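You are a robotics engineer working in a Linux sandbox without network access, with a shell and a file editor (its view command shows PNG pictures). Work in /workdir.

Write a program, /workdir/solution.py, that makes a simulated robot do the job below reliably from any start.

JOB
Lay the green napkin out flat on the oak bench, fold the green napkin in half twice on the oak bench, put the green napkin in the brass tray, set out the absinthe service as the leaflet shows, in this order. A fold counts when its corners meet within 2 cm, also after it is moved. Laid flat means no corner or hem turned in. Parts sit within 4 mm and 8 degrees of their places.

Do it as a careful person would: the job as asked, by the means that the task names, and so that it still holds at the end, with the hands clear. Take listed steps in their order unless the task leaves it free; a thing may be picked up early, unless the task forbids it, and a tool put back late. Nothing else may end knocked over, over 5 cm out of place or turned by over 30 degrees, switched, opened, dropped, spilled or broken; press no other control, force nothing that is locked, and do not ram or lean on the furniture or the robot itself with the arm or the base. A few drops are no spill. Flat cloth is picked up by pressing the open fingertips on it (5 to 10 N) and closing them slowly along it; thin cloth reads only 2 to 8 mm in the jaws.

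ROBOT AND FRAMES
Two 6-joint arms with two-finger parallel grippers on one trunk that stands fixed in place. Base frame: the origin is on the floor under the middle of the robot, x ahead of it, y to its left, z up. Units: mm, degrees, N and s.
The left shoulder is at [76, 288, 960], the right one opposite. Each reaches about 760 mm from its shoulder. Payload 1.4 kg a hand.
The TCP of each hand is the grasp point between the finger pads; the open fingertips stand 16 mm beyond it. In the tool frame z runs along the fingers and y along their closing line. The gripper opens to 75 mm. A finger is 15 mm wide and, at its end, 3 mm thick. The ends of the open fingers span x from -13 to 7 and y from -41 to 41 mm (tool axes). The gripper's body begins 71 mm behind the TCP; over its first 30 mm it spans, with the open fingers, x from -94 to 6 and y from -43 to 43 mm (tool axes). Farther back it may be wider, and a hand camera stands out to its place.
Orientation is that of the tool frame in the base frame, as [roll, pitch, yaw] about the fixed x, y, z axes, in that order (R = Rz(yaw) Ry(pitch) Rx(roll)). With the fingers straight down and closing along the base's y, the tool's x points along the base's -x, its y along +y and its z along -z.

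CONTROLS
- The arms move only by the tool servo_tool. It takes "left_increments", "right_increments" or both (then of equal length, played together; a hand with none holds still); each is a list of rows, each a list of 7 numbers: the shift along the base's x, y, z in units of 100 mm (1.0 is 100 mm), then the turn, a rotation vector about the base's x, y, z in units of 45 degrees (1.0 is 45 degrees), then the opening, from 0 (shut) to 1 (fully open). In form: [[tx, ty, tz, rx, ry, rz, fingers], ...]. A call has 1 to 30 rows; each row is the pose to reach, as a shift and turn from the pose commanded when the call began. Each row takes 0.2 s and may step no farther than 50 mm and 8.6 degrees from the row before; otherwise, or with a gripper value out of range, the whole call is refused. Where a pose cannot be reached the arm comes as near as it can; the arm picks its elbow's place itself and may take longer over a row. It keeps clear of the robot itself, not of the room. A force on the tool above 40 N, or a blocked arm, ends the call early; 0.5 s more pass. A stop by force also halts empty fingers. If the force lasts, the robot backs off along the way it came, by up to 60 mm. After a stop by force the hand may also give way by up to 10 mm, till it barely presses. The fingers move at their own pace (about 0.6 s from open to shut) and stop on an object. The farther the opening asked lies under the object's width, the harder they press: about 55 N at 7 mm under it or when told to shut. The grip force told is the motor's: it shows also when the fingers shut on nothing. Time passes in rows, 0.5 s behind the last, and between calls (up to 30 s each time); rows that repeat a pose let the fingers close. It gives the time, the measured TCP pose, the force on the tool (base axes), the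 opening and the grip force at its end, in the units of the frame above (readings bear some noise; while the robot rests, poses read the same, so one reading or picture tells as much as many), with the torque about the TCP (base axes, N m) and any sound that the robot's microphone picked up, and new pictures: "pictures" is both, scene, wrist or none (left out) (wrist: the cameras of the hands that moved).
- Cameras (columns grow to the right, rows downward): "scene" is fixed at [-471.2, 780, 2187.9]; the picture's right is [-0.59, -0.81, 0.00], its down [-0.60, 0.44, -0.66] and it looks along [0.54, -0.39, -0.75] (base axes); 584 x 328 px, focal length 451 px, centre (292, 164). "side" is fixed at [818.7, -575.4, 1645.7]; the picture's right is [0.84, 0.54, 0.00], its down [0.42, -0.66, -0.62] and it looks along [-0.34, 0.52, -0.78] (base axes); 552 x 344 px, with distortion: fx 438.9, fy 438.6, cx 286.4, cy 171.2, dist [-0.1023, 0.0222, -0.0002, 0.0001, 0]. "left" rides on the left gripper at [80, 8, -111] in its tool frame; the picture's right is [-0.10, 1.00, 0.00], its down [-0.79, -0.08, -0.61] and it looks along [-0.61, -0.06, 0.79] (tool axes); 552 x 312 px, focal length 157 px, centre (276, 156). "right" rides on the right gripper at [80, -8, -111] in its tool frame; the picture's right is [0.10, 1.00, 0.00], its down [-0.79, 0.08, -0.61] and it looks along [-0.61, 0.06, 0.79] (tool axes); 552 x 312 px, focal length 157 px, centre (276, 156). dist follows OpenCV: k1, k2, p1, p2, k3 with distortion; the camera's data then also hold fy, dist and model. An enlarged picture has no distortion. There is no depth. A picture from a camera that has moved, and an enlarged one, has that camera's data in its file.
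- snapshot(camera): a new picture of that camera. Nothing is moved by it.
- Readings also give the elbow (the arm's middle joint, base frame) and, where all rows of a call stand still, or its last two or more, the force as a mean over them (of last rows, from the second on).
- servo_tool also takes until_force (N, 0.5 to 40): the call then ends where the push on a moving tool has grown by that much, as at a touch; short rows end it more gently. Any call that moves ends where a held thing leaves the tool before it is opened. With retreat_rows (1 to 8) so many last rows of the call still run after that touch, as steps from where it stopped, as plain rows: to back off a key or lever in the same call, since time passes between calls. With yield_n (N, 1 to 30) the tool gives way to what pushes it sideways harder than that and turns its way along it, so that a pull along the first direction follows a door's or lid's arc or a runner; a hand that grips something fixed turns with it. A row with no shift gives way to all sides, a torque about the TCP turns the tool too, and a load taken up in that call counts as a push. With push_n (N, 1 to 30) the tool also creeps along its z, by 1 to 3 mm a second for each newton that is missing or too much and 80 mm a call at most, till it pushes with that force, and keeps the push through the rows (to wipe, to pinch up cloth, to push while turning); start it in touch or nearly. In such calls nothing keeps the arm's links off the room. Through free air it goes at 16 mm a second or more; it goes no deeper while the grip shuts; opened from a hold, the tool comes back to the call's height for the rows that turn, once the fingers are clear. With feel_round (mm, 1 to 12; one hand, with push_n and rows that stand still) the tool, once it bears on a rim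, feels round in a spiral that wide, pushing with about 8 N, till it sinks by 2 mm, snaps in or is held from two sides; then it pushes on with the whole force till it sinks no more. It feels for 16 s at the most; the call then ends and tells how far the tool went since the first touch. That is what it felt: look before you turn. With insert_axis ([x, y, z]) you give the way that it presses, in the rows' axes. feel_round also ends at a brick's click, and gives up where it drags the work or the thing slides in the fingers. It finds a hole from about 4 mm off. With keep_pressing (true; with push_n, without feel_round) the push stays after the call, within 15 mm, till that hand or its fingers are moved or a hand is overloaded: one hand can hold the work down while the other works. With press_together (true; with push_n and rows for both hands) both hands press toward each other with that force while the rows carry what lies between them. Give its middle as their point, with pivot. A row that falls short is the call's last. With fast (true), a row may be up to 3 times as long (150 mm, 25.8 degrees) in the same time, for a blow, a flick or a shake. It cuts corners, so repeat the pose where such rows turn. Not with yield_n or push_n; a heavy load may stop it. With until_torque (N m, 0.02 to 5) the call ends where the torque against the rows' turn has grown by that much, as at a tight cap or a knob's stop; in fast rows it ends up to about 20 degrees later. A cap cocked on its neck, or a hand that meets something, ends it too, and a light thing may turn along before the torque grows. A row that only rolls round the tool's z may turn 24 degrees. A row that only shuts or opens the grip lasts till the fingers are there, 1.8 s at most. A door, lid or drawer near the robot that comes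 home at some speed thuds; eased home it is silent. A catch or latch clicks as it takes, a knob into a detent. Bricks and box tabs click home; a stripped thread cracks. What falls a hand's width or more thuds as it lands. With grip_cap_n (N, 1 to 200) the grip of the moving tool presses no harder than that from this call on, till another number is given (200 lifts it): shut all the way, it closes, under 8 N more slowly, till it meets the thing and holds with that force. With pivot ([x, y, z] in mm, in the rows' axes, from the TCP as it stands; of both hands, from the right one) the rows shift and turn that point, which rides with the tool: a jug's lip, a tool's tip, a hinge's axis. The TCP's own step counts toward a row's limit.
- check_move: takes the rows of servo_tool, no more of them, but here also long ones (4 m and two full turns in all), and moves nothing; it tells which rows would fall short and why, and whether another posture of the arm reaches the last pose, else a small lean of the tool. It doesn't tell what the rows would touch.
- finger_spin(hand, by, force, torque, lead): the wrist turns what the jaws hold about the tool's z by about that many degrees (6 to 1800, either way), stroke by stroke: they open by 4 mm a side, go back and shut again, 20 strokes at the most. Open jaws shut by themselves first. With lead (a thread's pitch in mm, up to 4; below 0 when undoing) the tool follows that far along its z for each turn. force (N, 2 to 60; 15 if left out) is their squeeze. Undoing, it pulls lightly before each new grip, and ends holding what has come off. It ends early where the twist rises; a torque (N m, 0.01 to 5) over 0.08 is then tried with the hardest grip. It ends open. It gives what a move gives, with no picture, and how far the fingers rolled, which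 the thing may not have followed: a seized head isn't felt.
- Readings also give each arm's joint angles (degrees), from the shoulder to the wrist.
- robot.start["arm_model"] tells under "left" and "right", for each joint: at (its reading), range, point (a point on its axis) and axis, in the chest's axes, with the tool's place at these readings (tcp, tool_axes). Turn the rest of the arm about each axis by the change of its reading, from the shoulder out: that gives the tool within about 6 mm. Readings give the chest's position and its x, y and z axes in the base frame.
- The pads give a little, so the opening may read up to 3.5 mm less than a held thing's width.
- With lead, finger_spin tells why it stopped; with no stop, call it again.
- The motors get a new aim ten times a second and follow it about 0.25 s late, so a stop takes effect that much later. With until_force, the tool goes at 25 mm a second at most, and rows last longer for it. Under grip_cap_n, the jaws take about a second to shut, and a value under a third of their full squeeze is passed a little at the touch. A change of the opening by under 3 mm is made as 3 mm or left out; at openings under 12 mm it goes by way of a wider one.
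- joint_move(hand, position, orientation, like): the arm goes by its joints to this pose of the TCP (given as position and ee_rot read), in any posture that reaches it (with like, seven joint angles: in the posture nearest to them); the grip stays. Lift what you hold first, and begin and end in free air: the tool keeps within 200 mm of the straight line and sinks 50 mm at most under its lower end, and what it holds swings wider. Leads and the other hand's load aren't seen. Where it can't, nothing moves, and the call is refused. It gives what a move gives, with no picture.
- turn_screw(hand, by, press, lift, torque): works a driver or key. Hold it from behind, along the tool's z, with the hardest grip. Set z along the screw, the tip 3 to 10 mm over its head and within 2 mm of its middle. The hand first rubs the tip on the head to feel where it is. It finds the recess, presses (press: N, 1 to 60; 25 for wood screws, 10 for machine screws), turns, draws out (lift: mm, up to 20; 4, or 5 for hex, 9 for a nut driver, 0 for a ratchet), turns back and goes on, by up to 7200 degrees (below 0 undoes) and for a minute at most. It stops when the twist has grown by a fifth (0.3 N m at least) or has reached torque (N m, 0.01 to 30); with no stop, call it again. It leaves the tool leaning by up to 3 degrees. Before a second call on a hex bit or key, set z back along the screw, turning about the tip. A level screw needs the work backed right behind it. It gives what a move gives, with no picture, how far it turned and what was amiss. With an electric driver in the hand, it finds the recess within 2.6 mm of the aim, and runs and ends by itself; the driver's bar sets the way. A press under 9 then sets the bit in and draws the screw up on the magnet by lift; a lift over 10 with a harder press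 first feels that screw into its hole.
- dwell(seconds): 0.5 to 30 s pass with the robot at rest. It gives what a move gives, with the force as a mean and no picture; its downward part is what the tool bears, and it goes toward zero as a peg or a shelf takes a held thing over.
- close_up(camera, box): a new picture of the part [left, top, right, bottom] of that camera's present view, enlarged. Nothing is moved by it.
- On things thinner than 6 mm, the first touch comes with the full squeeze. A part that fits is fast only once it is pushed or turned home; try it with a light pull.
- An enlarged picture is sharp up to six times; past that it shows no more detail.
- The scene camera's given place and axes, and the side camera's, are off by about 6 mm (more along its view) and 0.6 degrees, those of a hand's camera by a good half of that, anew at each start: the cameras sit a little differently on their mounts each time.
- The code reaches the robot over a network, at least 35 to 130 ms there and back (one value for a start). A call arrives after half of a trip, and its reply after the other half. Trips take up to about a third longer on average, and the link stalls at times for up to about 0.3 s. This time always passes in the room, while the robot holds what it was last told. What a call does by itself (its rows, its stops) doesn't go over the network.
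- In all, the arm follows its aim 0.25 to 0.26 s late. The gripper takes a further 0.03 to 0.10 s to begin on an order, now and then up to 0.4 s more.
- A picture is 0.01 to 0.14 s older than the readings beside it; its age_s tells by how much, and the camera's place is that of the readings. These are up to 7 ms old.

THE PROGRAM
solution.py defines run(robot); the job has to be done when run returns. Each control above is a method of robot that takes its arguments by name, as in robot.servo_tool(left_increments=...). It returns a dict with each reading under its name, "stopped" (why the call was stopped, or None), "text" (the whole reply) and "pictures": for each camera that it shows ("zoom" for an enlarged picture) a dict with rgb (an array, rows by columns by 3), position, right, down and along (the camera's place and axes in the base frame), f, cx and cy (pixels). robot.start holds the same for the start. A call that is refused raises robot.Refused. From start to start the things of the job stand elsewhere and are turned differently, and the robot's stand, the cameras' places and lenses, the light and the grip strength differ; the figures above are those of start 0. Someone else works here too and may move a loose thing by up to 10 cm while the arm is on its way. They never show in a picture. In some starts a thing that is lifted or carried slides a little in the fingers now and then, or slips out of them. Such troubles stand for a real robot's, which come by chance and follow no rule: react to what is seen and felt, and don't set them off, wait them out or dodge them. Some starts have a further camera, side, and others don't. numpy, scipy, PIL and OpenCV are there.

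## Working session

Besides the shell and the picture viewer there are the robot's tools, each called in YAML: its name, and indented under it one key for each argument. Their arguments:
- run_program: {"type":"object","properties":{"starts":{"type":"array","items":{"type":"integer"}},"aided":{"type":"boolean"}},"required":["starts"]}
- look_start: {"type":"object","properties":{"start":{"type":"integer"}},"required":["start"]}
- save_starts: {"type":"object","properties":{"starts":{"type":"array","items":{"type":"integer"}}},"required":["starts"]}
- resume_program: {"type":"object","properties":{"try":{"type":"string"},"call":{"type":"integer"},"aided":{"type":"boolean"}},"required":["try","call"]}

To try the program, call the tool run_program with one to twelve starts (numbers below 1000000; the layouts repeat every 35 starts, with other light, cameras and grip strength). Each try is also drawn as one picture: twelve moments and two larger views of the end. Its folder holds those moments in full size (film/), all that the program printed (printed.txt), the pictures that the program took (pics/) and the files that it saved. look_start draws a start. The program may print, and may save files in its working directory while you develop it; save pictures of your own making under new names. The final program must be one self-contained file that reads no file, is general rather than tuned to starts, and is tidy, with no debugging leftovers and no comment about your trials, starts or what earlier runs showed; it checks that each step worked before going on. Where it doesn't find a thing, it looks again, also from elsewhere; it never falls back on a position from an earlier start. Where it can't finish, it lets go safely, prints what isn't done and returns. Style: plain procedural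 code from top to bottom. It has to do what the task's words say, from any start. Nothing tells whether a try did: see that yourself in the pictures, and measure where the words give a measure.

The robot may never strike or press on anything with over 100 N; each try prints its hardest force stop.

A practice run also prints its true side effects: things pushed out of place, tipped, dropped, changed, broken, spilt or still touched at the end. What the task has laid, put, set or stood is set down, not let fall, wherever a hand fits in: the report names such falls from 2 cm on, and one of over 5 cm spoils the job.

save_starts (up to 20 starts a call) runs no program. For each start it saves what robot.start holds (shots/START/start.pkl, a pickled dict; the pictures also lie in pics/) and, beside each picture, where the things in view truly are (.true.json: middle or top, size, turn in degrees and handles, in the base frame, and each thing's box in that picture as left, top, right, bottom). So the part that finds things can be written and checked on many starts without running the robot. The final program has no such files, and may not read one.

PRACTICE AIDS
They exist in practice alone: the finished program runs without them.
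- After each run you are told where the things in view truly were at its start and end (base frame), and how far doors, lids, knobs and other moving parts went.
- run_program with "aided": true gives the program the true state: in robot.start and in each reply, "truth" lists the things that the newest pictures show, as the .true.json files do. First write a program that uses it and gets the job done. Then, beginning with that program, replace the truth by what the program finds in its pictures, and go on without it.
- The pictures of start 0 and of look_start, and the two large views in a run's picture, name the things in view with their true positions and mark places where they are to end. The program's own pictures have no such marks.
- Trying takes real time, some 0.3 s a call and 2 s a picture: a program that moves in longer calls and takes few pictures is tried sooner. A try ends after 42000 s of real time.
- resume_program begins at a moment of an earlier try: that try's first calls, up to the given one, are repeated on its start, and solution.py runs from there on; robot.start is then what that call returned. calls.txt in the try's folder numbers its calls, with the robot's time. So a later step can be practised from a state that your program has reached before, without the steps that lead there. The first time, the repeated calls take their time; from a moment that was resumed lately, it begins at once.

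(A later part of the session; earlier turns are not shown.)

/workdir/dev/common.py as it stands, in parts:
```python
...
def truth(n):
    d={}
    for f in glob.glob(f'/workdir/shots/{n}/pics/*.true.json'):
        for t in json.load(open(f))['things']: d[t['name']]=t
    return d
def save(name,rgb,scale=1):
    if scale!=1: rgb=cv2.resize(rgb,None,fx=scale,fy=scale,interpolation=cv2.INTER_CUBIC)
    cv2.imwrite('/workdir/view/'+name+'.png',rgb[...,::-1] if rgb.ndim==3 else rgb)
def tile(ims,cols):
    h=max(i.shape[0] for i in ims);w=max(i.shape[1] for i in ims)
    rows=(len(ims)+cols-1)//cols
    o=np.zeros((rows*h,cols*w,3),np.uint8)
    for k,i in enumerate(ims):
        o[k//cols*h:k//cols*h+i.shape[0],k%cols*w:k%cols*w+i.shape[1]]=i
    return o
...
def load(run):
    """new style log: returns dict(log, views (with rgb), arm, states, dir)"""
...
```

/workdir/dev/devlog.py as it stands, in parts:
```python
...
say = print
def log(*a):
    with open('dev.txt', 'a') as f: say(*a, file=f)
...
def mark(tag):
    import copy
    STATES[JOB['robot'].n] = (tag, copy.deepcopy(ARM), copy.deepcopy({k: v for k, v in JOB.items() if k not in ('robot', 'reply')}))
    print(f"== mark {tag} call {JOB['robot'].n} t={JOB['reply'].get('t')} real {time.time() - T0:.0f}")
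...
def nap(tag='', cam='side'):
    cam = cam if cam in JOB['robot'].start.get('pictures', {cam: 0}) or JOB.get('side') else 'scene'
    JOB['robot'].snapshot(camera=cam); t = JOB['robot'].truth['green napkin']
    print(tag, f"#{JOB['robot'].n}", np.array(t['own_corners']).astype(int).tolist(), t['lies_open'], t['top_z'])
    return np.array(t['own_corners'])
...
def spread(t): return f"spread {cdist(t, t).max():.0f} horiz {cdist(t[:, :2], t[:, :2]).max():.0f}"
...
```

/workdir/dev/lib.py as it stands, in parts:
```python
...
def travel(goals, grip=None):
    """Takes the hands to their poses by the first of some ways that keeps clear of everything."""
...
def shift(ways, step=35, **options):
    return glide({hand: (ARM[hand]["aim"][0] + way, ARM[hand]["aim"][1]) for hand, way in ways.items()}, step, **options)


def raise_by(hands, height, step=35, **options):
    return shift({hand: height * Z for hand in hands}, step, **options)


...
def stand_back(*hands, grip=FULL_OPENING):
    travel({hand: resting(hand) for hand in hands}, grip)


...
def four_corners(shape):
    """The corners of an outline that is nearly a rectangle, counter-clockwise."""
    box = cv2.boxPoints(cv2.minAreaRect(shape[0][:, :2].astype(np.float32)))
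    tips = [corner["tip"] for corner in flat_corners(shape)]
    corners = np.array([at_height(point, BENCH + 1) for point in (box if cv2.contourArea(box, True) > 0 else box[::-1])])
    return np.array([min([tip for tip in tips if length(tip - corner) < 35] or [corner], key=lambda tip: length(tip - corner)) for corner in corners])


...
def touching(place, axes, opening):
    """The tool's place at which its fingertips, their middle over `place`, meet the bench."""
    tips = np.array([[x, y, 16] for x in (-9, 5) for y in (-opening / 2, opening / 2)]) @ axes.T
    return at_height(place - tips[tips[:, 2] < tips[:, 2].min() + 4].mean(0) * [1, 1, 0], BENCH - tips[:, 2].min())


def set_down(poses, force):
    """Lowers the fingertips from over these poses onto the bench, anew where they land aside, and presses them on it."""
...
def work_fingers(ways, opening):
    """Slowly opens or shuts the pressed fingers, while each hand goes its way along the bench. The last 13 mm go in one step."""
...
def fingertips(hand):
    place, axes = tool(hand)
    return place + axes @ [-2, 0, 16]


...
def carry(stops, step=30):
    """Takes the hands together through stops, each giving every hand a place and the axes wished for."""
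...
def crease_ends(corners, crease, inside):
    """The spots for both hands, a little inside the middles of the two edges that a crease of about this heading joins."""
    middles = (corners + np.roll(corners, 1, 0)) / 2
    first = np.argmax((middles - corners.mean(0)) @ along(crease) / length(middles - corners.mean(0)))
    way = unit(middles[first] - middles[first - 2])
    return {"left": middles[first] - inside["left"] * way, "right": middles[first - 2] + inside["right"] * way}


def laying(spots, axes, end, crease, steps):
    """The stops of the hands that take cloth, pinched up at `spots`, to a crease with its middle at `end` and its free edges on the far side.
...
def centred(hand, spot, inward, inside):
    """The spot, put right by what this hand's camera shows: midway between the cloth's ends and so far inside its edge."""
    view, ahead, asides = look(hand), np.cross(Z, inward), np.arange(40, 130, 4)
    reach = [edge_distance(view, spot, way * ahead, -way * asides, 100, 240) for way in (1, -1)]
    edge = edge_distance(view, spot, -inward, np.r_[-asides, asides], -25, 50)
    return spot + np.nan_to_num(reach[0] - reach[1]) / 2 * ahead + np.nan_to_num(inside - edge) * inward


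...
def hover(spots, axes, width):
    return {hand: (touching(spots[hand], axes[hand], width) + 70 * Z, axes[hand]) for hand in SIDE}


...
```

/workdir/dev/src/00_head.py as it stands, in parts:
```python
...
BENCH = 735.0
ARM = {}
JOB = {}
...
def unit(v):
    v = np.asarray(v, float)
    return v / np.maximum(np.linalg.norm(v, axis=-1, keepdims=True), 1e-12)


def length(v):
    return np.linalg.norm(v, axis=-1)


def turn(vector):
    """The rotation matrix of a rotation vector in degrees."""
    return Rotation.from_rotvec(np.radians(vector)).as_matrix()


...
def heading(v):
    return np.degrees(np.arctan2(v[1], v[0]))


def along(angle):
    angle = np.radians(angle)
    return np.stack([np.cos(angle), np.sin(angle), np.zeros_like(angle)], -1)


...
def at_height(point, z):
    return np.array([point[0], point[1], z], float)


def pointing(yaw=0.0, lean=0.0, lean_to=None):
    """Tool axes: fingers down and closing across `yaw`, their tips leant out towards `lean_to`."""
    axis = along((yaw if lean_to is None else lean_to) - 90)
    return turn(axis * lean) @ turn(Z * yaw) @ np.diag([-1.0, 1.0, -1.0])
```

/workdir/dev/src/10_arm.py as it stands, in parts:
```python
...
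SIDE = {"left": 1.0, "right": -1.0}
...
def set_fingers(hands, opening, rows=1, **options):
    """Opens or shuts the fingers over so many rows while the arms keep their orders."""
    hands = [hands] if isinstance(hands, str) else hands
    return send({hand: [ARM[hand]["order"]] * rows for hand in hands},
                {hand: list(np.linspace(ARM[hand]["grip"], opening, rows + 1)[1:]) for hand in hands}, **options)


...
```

```bash
cd /workdir/dev; cat src/35_fold.py devlog.py m_cloth.py m_feet.py mk.sh
```

```text
# ---------------------------------------------------------------- folding

def crease_ends(corners, crease, inside):
    """The spots for both hands, a little inside the middles of the two edges that a crease of about this heading joins."""
    middles = (corners + np.roll(corners, 1, 0)) / 2
    first = np.argmax((middles - corners.mean(0)) @ along(crease) / length(middles - corners.mean(0)))
    way = unit(middles[first] - middles[first - 2])
    return {"left": middles[first] - inside["left"] * way, "right": middles[first - 2] + inside["right"] * way}


def laying(spots, axes, end, crease, steps):
    """The stops of the hands that take cloth, pinched up at `spots`, to a crease with its middle at `end` and its free edges on the far side.

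    A step is the share of the way made, the distance still to trail, the height and the tilt of the hands.
    """
    across, start = spots["left"] - spots["right"], (spots["left"] + spots["right"]) / 2
    swivel, trail = wrap(crease - heading(across)), along(crease - 90)
    return [{hand: (at_height(start + share * (end + ahead * trail - start) + side * length(across) / 2 * along(crease + (share - 1) * swivel), BENCH + 16 + height),
                    turn(tilt * np.cross(trail, Z)) @ turn(share * swivel * Z) @ axes[hand]) for hand, side in SIDE.items()}
            for share, ahead, height, tilt in steps]


def centred(hand, spot, inward, inside):
    """The spot, put right by what this hand's camera shows: midway between the cloth's ends and so far inside its edge."""
    view, ahead, asides = look(hand), np.cross(Z, inward), np.arange(40, 130, 4)
    reach = [edge_distance(view, spot, way * ahead, -way * asides, 100, 240) for way in (1, -1)]
    edge = edge_distance(view, spot, -inward, np.r_[-asides, asides], -25, 50)
    log('   centred', hand, np.round(reach, 1), round(edge, 1))  #dev
    return spot + np.nan_to_num(reach[0] - reach[1]) / 2 * ahead + np.nan_to_num(inside - edge) * inward


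def sharpen(hand, place, axes):
    """Presses a crease flat round this place on it."""
    for opening in (14, 44, 74):
        pose = touching(place, axes, opening), axes
        glide({hand: (pose[0] + 30 * Z, axes)}, grip=opening)
        glide({hand: (pose[0] + 2 * Z, axes)}, 6, free=False)
        raise_by([hand], -2, push=-8 * Z, free=False)
        raise_by([hand], 2, push=0 * Z, free=False)
        raise_by([hand], 28, free=False)


def hover(spots, axes, width):
    return {hand: (touching(spots[hand], axes[hand], width) + 70 * Z, axes[hand]) for hand in SIDE}


def fold_once(corners):
    """Lifts the flat napkin on its middle line and lays it over, slanting. Tells whether both hands had hold of it."""
    inside, crease = dict(left=16, right=16), 152
    spots = crease_ends(corners, 90, inside)
    across, end = spots["left"] - spots["right"], np.array([JOB["front"] + 228, JOB["lane"] + 5, BENCH]) - 60 * along(crease - 90)
    axes, _ = stances({hand: (spots[hand], [heading(across) + 90], 0, end + side * length(across) / 2 * along(crease), crease - heading(across))
                       for hand, side in SIDE.items()})
    travel(hover(spots, axes, 44), grip=44)
    spots = {hand: centred(hand, spots[hand], -side * unit(across), inside[hand]) for hand, side in SIDE.items()}
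    t0 = nap('before')  #dev
    for opening in (33, 44):
        set_fingers(list(SIDE), opening)
        gather({hand: (touching(spots[hand], axes[hand], opening), axes[hand]) for hand in SIDE}, 5)
        log('   moved', ((nap('pinched') - t0) @ np.cross(unit(across), Z)).round(), [ARM[h]['opening'] for h in SIDE])  #dev
    if not all(map(holds, SIDE)):
        return False
    carry(laying(spots, axes, end, crease, [(0, 0, 197, 0), (1, 175, 187, 0), (1, 137, 132, 10), (1, 15, 20, 30), (1, 0, 12, 30)]), 20)
    shift({hand: 6 * Z for hand in SIDE}, grip=54, free=False)
    shift({hand: 35 * Z - 40 * along(crease - 90) for hand in SIDE}, 12, free=False)
    raise_by(SIDE, 80)
    return True


def fold_again(corners):
    """Rucks the folded napkin up into a tall loop across its middle, grips that by its feet and lays it over.

    The left hand keeps its hold. Returns the heading of the new crease, or None if a hand got no hold.
    """
    V = JOB['V']  #dev
    inside, width, crease = dict(left=11, right=8), 73, 80
    spots = crease_ends(corners, 62, inside)
    across = unit(spots["left"] - spots["right"])
    axes = dict(left=pointing(heading(across), -37), right=pointing(heading(across), 24))
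    travel(hover(spots, axes, width), grip=width)
    sharpen("right", centred("right", spots["right"], across, inside["right"]), axes["right"])
    t0 = nap('before'); mark('sharp')  #dev
    for narrow in V['narrow']:
        glide(hover(spots, axes, width), grip=width)
        spots = {hand: centred(hand, spots[hand], -side * across, inside[hand]) + V['bias'][hand == 'right'] * np.cross(across, Z) for hand, side in SIDE.items()}
        poses = {hand: (touching(spots[hand], axes[hand], width), axes[hand]) for hand in SIDE}
        if narrow == V['narrow'][-1]:
            gather(poses, V['f'], narrow)
        else:
            ruck(poses, V['f'], narrow)
            set_fingers(list(SIDE), width)
        t = nap('rucked'); log('   moved', ((t - t0) @ np.cross(across, Z)).round(), ((t - t0) @ across).round(), [ARM[h]['opening'] for h in SIDE])  #dev
    mark('pinched'); look('left', near('left', 60)); hems('pinched')  #dev
    if not all(map(holds, SIDE)):
        return None
    hanging = (NAPKIN - width - sum(width - narrow for narrow in V['narrow'][:-1])) / 2
    stops = laying(spots, axes, np.array([JOB["front"] + 198, JOB["lane"] - 25, BENCH]), crease,
                   [(0, 0, 70, 0), (0, 0, hanging + 50, 0), (1, 1.45 * hanging, hanging + 45, 15), (1, 1.4 * hanging, hanging + 15, 20),
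                    (1, 0.9 * hanging, hanging - 20, 25), (1, 0.4 * hanging, hanging / 2, 25), (1, 15, 24, 25), (1, 0, 16, 25)])
    carry(stops[:3], 20)
    hems('hang'); mark('hang')  #dev
    carry(stops[3:], 15)
    hems('down'); mark('down')  #dev
    set_fingers("right", 30)
    shift({"right": 20 * Z - 45 * along(crease)}, 12, free=False)
    raise_by(["right"], 80)
    stand_back("right")
    return crease


# ---------------------------------------------------------------- the tray

def see_tray(near):
    """The tray's middle and heading, seen by the left hand from over this place, or from elsewhere."""
    for middle, half in ((near, 190), (near, 280), (np.array([400, 420, BENCH]), 330)):
        middle, yaw, score = find_tray(inspect("left", square_round(middle, half), 2, 18, 2.1 * half))
        log('   tray', middle.round(), yaw, round(score, 2))  #dev
        if score > 0.3:
            return middle, yaw
    raise Unfinished("the tray is not to be seen")


def rim_posts(middle, yaw):
    edge = np.linspace(-1, 1, 8)
    return [(*(middle + 120 * (i * along(yaw) + j * along(yaw + 90)))[:2], 8, TRAY_RIM) for i in edge for j in edge if max(abs(i), abs(j)) == 1]


def slide_tray(tray, goal):
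    """Draws the tray along the bench to the goal, with the shut fingers hooked behind its wall. Returns where it then is."""
    for _ in range(3):
        middle, yaw = tray
        way = (goal - middle) * [1, 1, 0]
        if length(way) < 15:
            break
        wall = at_height(middle, 763) + unit(way) * min(108 / abs(unit(way) @ along(np.array([yaw, yaw + 90])).T).max(), 140)
        place = wall - 24 * unit(way)
        axes = min((pointing(heading(way) + spin, lean) for spin in (0, 180) for lean in (0, -10, 10)),
                   key=lambda axes: sum(strain("left", spot, axes) for spot in (place, wall + way)) + 10 * (1 + axes[2, 2]))
        travel({"left": (place + 90 * Z, axes)}, grip=0)
        move("left", place, step=20)
        move("left", wall + way + 5 * unit(way), step=12, free=False)
        show('left', 'slid')  #dev
        shift({"left": 6 * Z - 12 * unit(way)}, 10, free=False)
        raise_by(["left"], 90)
        tray = see_tray(goal)
    return tray


def parking_place(middle, yaw):
    """Where the tray is out of the lane and clear of the other things."""
    y = max(middle[1], JOB["lane"] + 220 + 120 * abs(along(yaw)).sum())
    posts = np.array(JOB["posts"])
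    for x in JOB["front"] + np.arange(170, 99, -10):
        if (cdist(np.array(rim_posts(np.array([x, y, 0]), yaw))[:, :2], posts[:, :2]) - posts[:, 2]).min() > 15:
            break
    return np.array([max(x, 310), y, TRAY_RIM])


def trailed(path, bearing):
    """The headings that the towed napkin's diagonal takes at the points of this path."""
    bearings = []
    for step in np.diff(path, axis=0):
        bearing += np.degrees(np.sin(np.radians(heading(step) - bearing)) * length(step) / 110)
        bearings.append(bearing)
    return np.array(bearings)


def tow(crease, middle, yaw):
    """Draws the folded napkin, low and by the corner that the left hand holds, over the rim into the tray."""
    place, axes = ARM["left"]["aim"]
    arrival = 108 + wrap(yaw + 45 - 108, 90)
    start, end = at_height(place, 0), at_height(middle, 0) + 108 * along(arrival - 7)
    shares = np.linspace(0, 1, 25)[:, None]
    paths = [(1 - shares) ** 2 * start + 2 * shares * (1 - shares) * (end - 0.62 * length(end - start) * along(arrival + lead)) + shares ** 2 * end
             for lead in range(-40, 41, 2)]
    path = min(paths, key=lambda path: abs(trailed(path, crease + 45)[-1] - arrival))
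    heights = np.interp(np.arange(1, 25), [0, 3, 20, 24], [16, 45, 45, 24])
    log('   tow', arrival, trailed(path, crease + 45)[::4].round(), path[::4, :2].round().tolist())  #dev
    carry([{"left": (at_height(point, BENCH + 16 + height), turn((bearing - crease - 45) * Z) @ axes)}
           for point, height, bearing in zip(path[1:], heights, trailed(path, crease + 45))][2::3], 14)
    hems('towed'); mark('towed')  #dev
    set_fingers("left", 30)
    shift({"left": 25 * Z + 25 * along(arrival - 35)}, 12, free=False)
    raise_by(["left"], 80)
import pickle, time, traceback
say = print
def log(*a):
    with open('dev.txt', 'a') as f: say(*a, file=f)
print = log
class Logged:
    """dev only: records every call"""
    def __init__(self, robot):
        self._r = robot; self.start = robot.start; self.Refused = robot.Refused; self.log = [('start', {}, {k: v for k, v in robot.start.items() if k != 'pictures'}, {c: {a: b for a, b in p.items() if a != 'rgb'} for c, p in robot.start['pictures'].items()})]
        self.truth = {t['name']: t for t in robot.start.get('truth', [])}
        self.n = 0
    def __getattr__(self, name):
        def call(**kw):
            r = getattr(self._r, name)(**kw)
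            self.n += 1
            self.truth.update({t['name']: t for t in r.get('truth', [])})
            if r.get('stopped') or 'out of reach' in r.get('text', ''):
                print('!! call', self.n, r.get('stopped'), [x for x in r['text'].split('\n') if 'out of reach' in x])
            self.log.append((name, kw, {k: v for k, v in r.items() if k != 'pictures'}, {c: {a: b for a, b in p.items() if a != 'rgb'} for c, p in r.get('pictures', {}).items()}))
            self.log[-1][2]['orders'] = {h: (a['order'], a['push'], a['aim']) for h, a in ARM.items()}
            return r
        return call
VIEWS = []
_view_of = view_of
def view_of(hand, picture):
    v = _view_of(hand, picture); v['n'] = JOB['robot'].n; v['way'] = ARM[hand]['way']
    VIEWS.append({**{k: x for k, x in v.items() if k != 'rgb'}, 'raw': {a: b for a, b in picture.items() if a != 'rgb'}})
    return v
STATES = {}; T0 = time.time()
def mark(tag):
    import copy
    STATES[JOB['robot'].n] = (tag, copy.deepcopy(ARM), copy.deepcopy({k: v for k, v in JOB.items() if k not in ('robot', 'reply')}))
    print(f"== mark {tag} call {JOB['robot'].n} t={JOB['reply'].get('t')} real {time.time() - T0:.0f}")
def restore(robot, run, n):
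    import glob
    d = pickle.load(open(glob.glob(f'/workdir/runs/{run}')[0] + '/log.pkl', 'rb'))
    tag, arm, job = d['states'][n]
    ARM.update(arm); JOB.update(job); JOB['robot'] = robot; JOB['reply'] = d['reply'][n] if n in d.get('reply', {}) else robot.start; robot.n = n
    JOB.setdefault('bench', {h: np.array([4.9, -0.27, -0.33]) for h in SIDE})
    for a in ARM.values(): a.setdefault('lens', (156.8, np.array([552, 312])))
def dump():
    pickle.dump(dict(log=JOB['robot'].log, views=VIEWS, arm=ARM, states=STATES), open('log.pkl', 'wb'))
def show(hand, tag=''):
    p, R = tool(hand); a = ARM[hand]; r = JOB['reply']
    print(f"{tag} #{JOB['robot'].n} t={r['t']} {hand} p={p.round(1)} miss={(p - a['aim'][0]).round(1)} r={length(turn_of(R @ a['aim'][1].T)):.1f} F={r[hand + '_force']} open={r[hand + '_opening']} gf={r[hand + '_gripper_force']}")
def nap(tag='', cam='side'):
    cam = cam if cam in JOB['robot'].start.get('pictures', {cam: 0}) or JOB.get('side') else 'scene'
    JOB['robot'].snapshot(camera=cam); t = JOB['robot'].truth['green napkin']
    print(tag, f"#{JOB['robot'].n}", np.array(t['own_corners']).astype(int).tolist(), t['lies_open'], t['top_z'])
    return np.array(t['own_corners'])
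np.set_printoptions(precision=2, suppress=True, linewidth=160)
def run(robot):
    robot = Logged(robot); JOB['robot'] = robot
    try:
        main(robot)
    except Exception:
        log(traceback.format_exc()); say(traceback.format_exc()[-300:])
    finally:
        dump()
def out(h, p, lean, yaw=None):
    o = heading(np.array(p) - SHOULDER[h]); return (np.array(p, float), pointing(o if yaw is None else yaw, lean, o))
def top(h='left', box=((230, -120), (680, 260))):
    swing({h: (np.array([330, 130 * SIDE[h], 990.]), pointing(-15 * SIDE[h], -8))})
    return look(h)
def near(h, r=55):
    p, R = tool(h); return p + np.array([[x, y, 20] for x in (-r * .7, r * .7) for y in (-r, r)]) @ R.T
def mine(p):
    p = np.array(p, float); return p + np.radians(1.5) * np.cross(Z, p - [150, -70, 0])
def park(*hs): swing({h: out(h, (300, 300 * SIDE[h], 980), 5) for h in hs})
def unpinch(hand, place, force=4, width=60):
    axes = ARM[hand]['aim'][1]
    p = touching(place, axes, 0)
    move(hand, p + 15 * Z, free=False)
    move(hand, p + 2 * Z, step=5, free=False)
    if force: move(hand, p, push=-force * Z, free=False)
    set_fingers(hand, width, rows=10)
    lift([hand])
def corners_(c):
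    print('   sides', length(c - np.roll(c, 1, 0)).round(), 'diag', length(c[:2] - c[2:]).round(), 'h', c[:, 2] - 736)
def desc(h, p, R): return f"{h} lean {np.degrees(np.arccos(-R[2,2])):.0f} body->{heading(-R[:,2]):.0f} cam->{heading(R[:,0]):.0f} q={joints(h,p,R).round()}"
POSTS0 = [(250, -170, 32, 834), (414, -181, 30, 856), (400, -279, 18, 824)] + [(519 + (y + 259) * -.01, y + 9, 45, 790) for y in (-185, -235, -285, -335)]

_outline = outline
def outline(views, *a, **k):
    sh = _outline(views, *a, **k); low, high, cell = (170, JOB.get('lane', 125) - 300), (720, JOB.get('lane', 125) + 280), 1.5
    g = level_grid(low, high, cell, BENCH + 1)
    im = sum(np.clip(sample(v['rgb'], project(v, g)) * 1.2, 0, 255) * seen(v, g)[..., None] for v in views) / np.maximum(sum(seen(v, g) * 1. for v in views), 1)[..., None]
    im = im.astype(np.uint8)[::-1, ::-1].copy(); px = lambda p: (int((high[1] - p[1]) / cell), int((high[0] - p[0]) / cell)); tag = f"#{JOB['robot'].n}"
    if sh is not None:
        for p, gp in zip(*sh): cv2.circle(im, px(p), 0, (0, 0, 255) if gp < 3 else (0, 255, 255) if gp < 6 else (255, 255, 0) if gp < 12 else (255, 0, 0), -1)
        for c in flat_corners(sh):
            cv2.line(im, px(c['tip']), px(c['tip'] + 30 * along(c['inward'])), (255, 255, 255), 1); cv2.putText(im, f"{c['fault']:.1f}", px(c['tip']), 0, .45, (255, 255, 255), 1)
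        tag += f' area {area(sh[0]) / 370 ** 2:.2f}'
    t = JOB['robot'].truth.get('green napkin')
    if t:
        for k, c in enumerate(t['own_corners']): cv2.circle(im, px(mine(c) if JOB.get('mine') else c), 3, (255, 0, 255), 1); cv2.putText(im, f"{k}:{c[2] - 736:.0f}", np.add(px(c), (5, 14)), 0, .4, (255, 0, 255), 1)
    cv2.putText(im, tag, (3, 14), 0, .45, (255, 255, 0), 1); cv2.imwrite(f"o{JOB['robot'].n:04d}.png", im[..., ::-1])
    return sh
def variant():
    """dev only: pops the next variant from a queue file"""
    import fcntl
    with open('/workdir/dev/queue.txt', 'r+') as f:
        fcntl.flock(f, fcntl.LOCK_EX); lines = f.read().strip().split('\n'); f.seek(0); f.truncate(); f.write('\n'.join(lines[1:]))
    print('VARIANT', lines[0], time.strftime('%H:%M:%S')); return eval('dict(' + lines[0] + ')')
def spread(t): return f"spread {cdist(t, t).max():.0f} horiz {cdist(t[:, :2], t[:, :2]).max():.0f}"
def truth_posts():
    T = JOB['robot'].truth; posts = []
    for name, t in T.items():
        if 'foot_top_z' not in t or name in ('absinthe board',): continue
        c, (a, b), top = np.array(t['centre']), t['size'][:2], t['foot_top_z'][1]
        if t.get('tilt', 0) > 45 and name != 'carafe stopper': posts.append((c[0], c[1], max(t['size']) / 2 + 8, top))
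        elif max(a, b) < 70: posts.append((c[0], c[1], max(a, b) / 2 + 5, top))
        elif name == 'walnut serving plank': posts += [(*(c + k * along(t['yaw']))[:2], 45, 790) for k in (-75, -25, 25, 75)]
        elif name != 'brass tray': posts += [(*(c + i * a / 2 * along(t['yaw']) + j * b / 2 * along(t['yaw'] + 90))[:2], 15, top) for i in np.linspace(-1, 1, 7) for j in np.linspace(-1, 1, 7) if max(abs(i), abs(j)) == 1]
    return posts
def hems(tag):
    t = nap(tag); log('   hems', length(t - fingertips('left')).round(), spread(t)); return t
def begin(robot):
    wake(robot); JOB['side'] = 'side' in robot.start['pictures']
    views, fit = calibrate(); learn_bench(views)
    for v, w in zip(views, VIEWS): w['play'] = v['play']
    JOB['front'] = front_edge(views); board, yaw, _ = find_board(views); t = robot.truth['walnut serving plank']
    JOB['posts'] = truth_posts() + pale_posts(views)
    JOB['lane'] = max(board[1] + 135 + 238, t['centre'][1] + 115 + 205)
    JOB['heap'] = outline(views)[0].mean(0); JOB['tray'] = find_tray(views)[:2]
    log('fit', fit, JOB['front'], JOB['lane'], JOB['heap'], JOB['tray']); mark('cal')
def park_tray():
    stand_back('left', 'right'); JOB['home'] = see_tray(JOB['tray'][0]); goal = parking_place(*JOB['home']); log('goal', goal)
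    JOB['tray'] = slide_tray(JOB['home'], goal); mark('parked')
def folds():
    assert fold_once(four_corners(JOB['shape'])), 'fold 1 no hold'
    t = nap('strip'); corners_(t); say('strip', length(t - np.roll(t, 1, 0)).round())
    JOB['shape'] = survey(np.array([JOB['front'] + 228, JOB['lane'] + 5, BENCH]), 200); mark('strip')
    fold2()
def fold2():
    crease = fold_again(four_corners(JOB['shape'])); assert crease, 'fold 2 no hold'
    say('down', spread(nap('held')))
    if JOB['V'].get('rel'):
        set_fingers('left', JOB['V']['rel']); JOB['robot'].dwell(seconds=2); look('left', near('left', 60)); hems('open')
        for cap in (6, 20, 200): set_fingers('left', 0, grip_cap_n=cap)
        hems('closed'); look('left', near('left', 60)); assert holds('left'), 'regrip'
    tow(crease, *JOB['tray']); say('tray', spread(nap('in tray'))); mark('in tray')
    slide_tray(see_tray(JOB['tray'][0]), JOB['home'][0]); stand_back('left'); say('home', spread(nap('home')))
def main(robot):
    V = variant(); begin(robot); JOB['V'] = V; park_tray()
    JOB['shape'] = spread_napkin(JOB['heap']); mark('flat'); say('flat at', JOB['reply']['t'])
    folds()
def uv(t, crease): return f"u {((t - t.mean(0)) @ along(crease - 90)).round()} v {((t - t.mean(0)) @ along(crease)).round()} h {t[:, 2] - 736} {spread(t)}"
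def fold2(V):
    inside, width, crease = dict(left=V.get('il', 11), right=8), 73, 80
    spots = crease_ends(four_corners(JOB['shape']), 62, inside); across = unit(spots["left"] - spots["right"])
    axes = dict(left=pointing(heading(across), -V.get('lean', 37)), right=pointing(heading(across), 24))
    travel(hover(spots, axes, width), grip=width); t0 = nap('before')
    def report(tag):
        t = nap(tag); mark(tag); say(tag, ((t - t0) @ np.cross(across, Z)).round(), [ARM[h]['opening'] for h in SIDE])
    for k, narrow in enumerate(V['narrow']):
        if k: raise_by(SIDE, 10, free=False); glide(hover(spots, axes, width), grip=width)
        spots = {hand: centred(hand, spots[hand], -side * across, inside[hand]) + V.get('bias', (3, 6))[hand == 'right'] * np.cross(across, Z) for hand, side in SIDE.items()}
        poses = {hand: (touching(spots[hand], axes[hand], width), axes[hand]) for hand in SIDE}
        set_down(poses, V.get('f', 10)); work_fingers({hand: 0 * Z for hand in poses}, narrow); report('ruck')
        if k == len(V['narrow']) - 1 and V.get('pressed'):
            for cap in (7, 12, 20): set_fingers(list(SIDE), 0, grip_cap_n=cap)
        raise_by(poses, 2, push=0 * Z, free=False); raise_by(poses, V.get('up', 2), free=False)
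    look('left', near('left', 60))
    for cap in V.get('caps', (6, 20, 200)): set_fingers(list(SIDE), 0, grip_cap_n=cap)
    report('shut'); look('left', near('left', 60)); raise_by(SIDE, 8, free=False)
    hanging = (NAPKIN - width - sum(width - narrow for narrow in V['narrow'][:-1])) / 2
    stops = laying(spots, axes, np.array([385, 100, BENCH]), crease,
                   [(0, 0, 70, 0), (0, 0, hanging + 55, 0), (1, 1.45 * hanging, hanging + 50, 15), (1, 1.4 * hanging, hanging + 15, 20),
                    (1, 0.9 * hanging, hanging - 20, 25), (1, 0.4 * hanging, hanging / 2, 25), (1, 15, 24, 25), (1, 0, 16, 25)])
    carry(stops[:3], 20); t = nap('hang'); mark('hang'); say('hang', length(t - fingertips('left')).round(), [JOB['reply'][h + '_gripper_force'] for h in SIDE]); look('left', near('left', 90))
    carry(stops[3:], 15); say('down', uv(nap('down'), crease)); mark('down')
    set_fingers(list(SIDE), 30)
    shift({hand: 20 * Z + 45 * side * along(crease) for hand, side in SIDE.items()}, 12, free=False)
    raise_by(SIDE, 60); say('free', uv(nap('quarter'), crease)); mark('quarter'); look('left')
def main(robot):
    restore(robot, '072_start0', 246); JOB['front'] = 187; V = variant(); say(V)
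    fold2(V)
#!/bin/bash
# dev build: src/*.py + devlog.py + main(robot) from stdin -> solution.py ; also lib.py for offline use
cd /workdir/dev; cat src/*.py | grep -v '#dev$' > lib.py; cat src/*.py devlog.py - > /workdir/solution.py; python3 -m py_compile /workdir/solution.py lib.py
```

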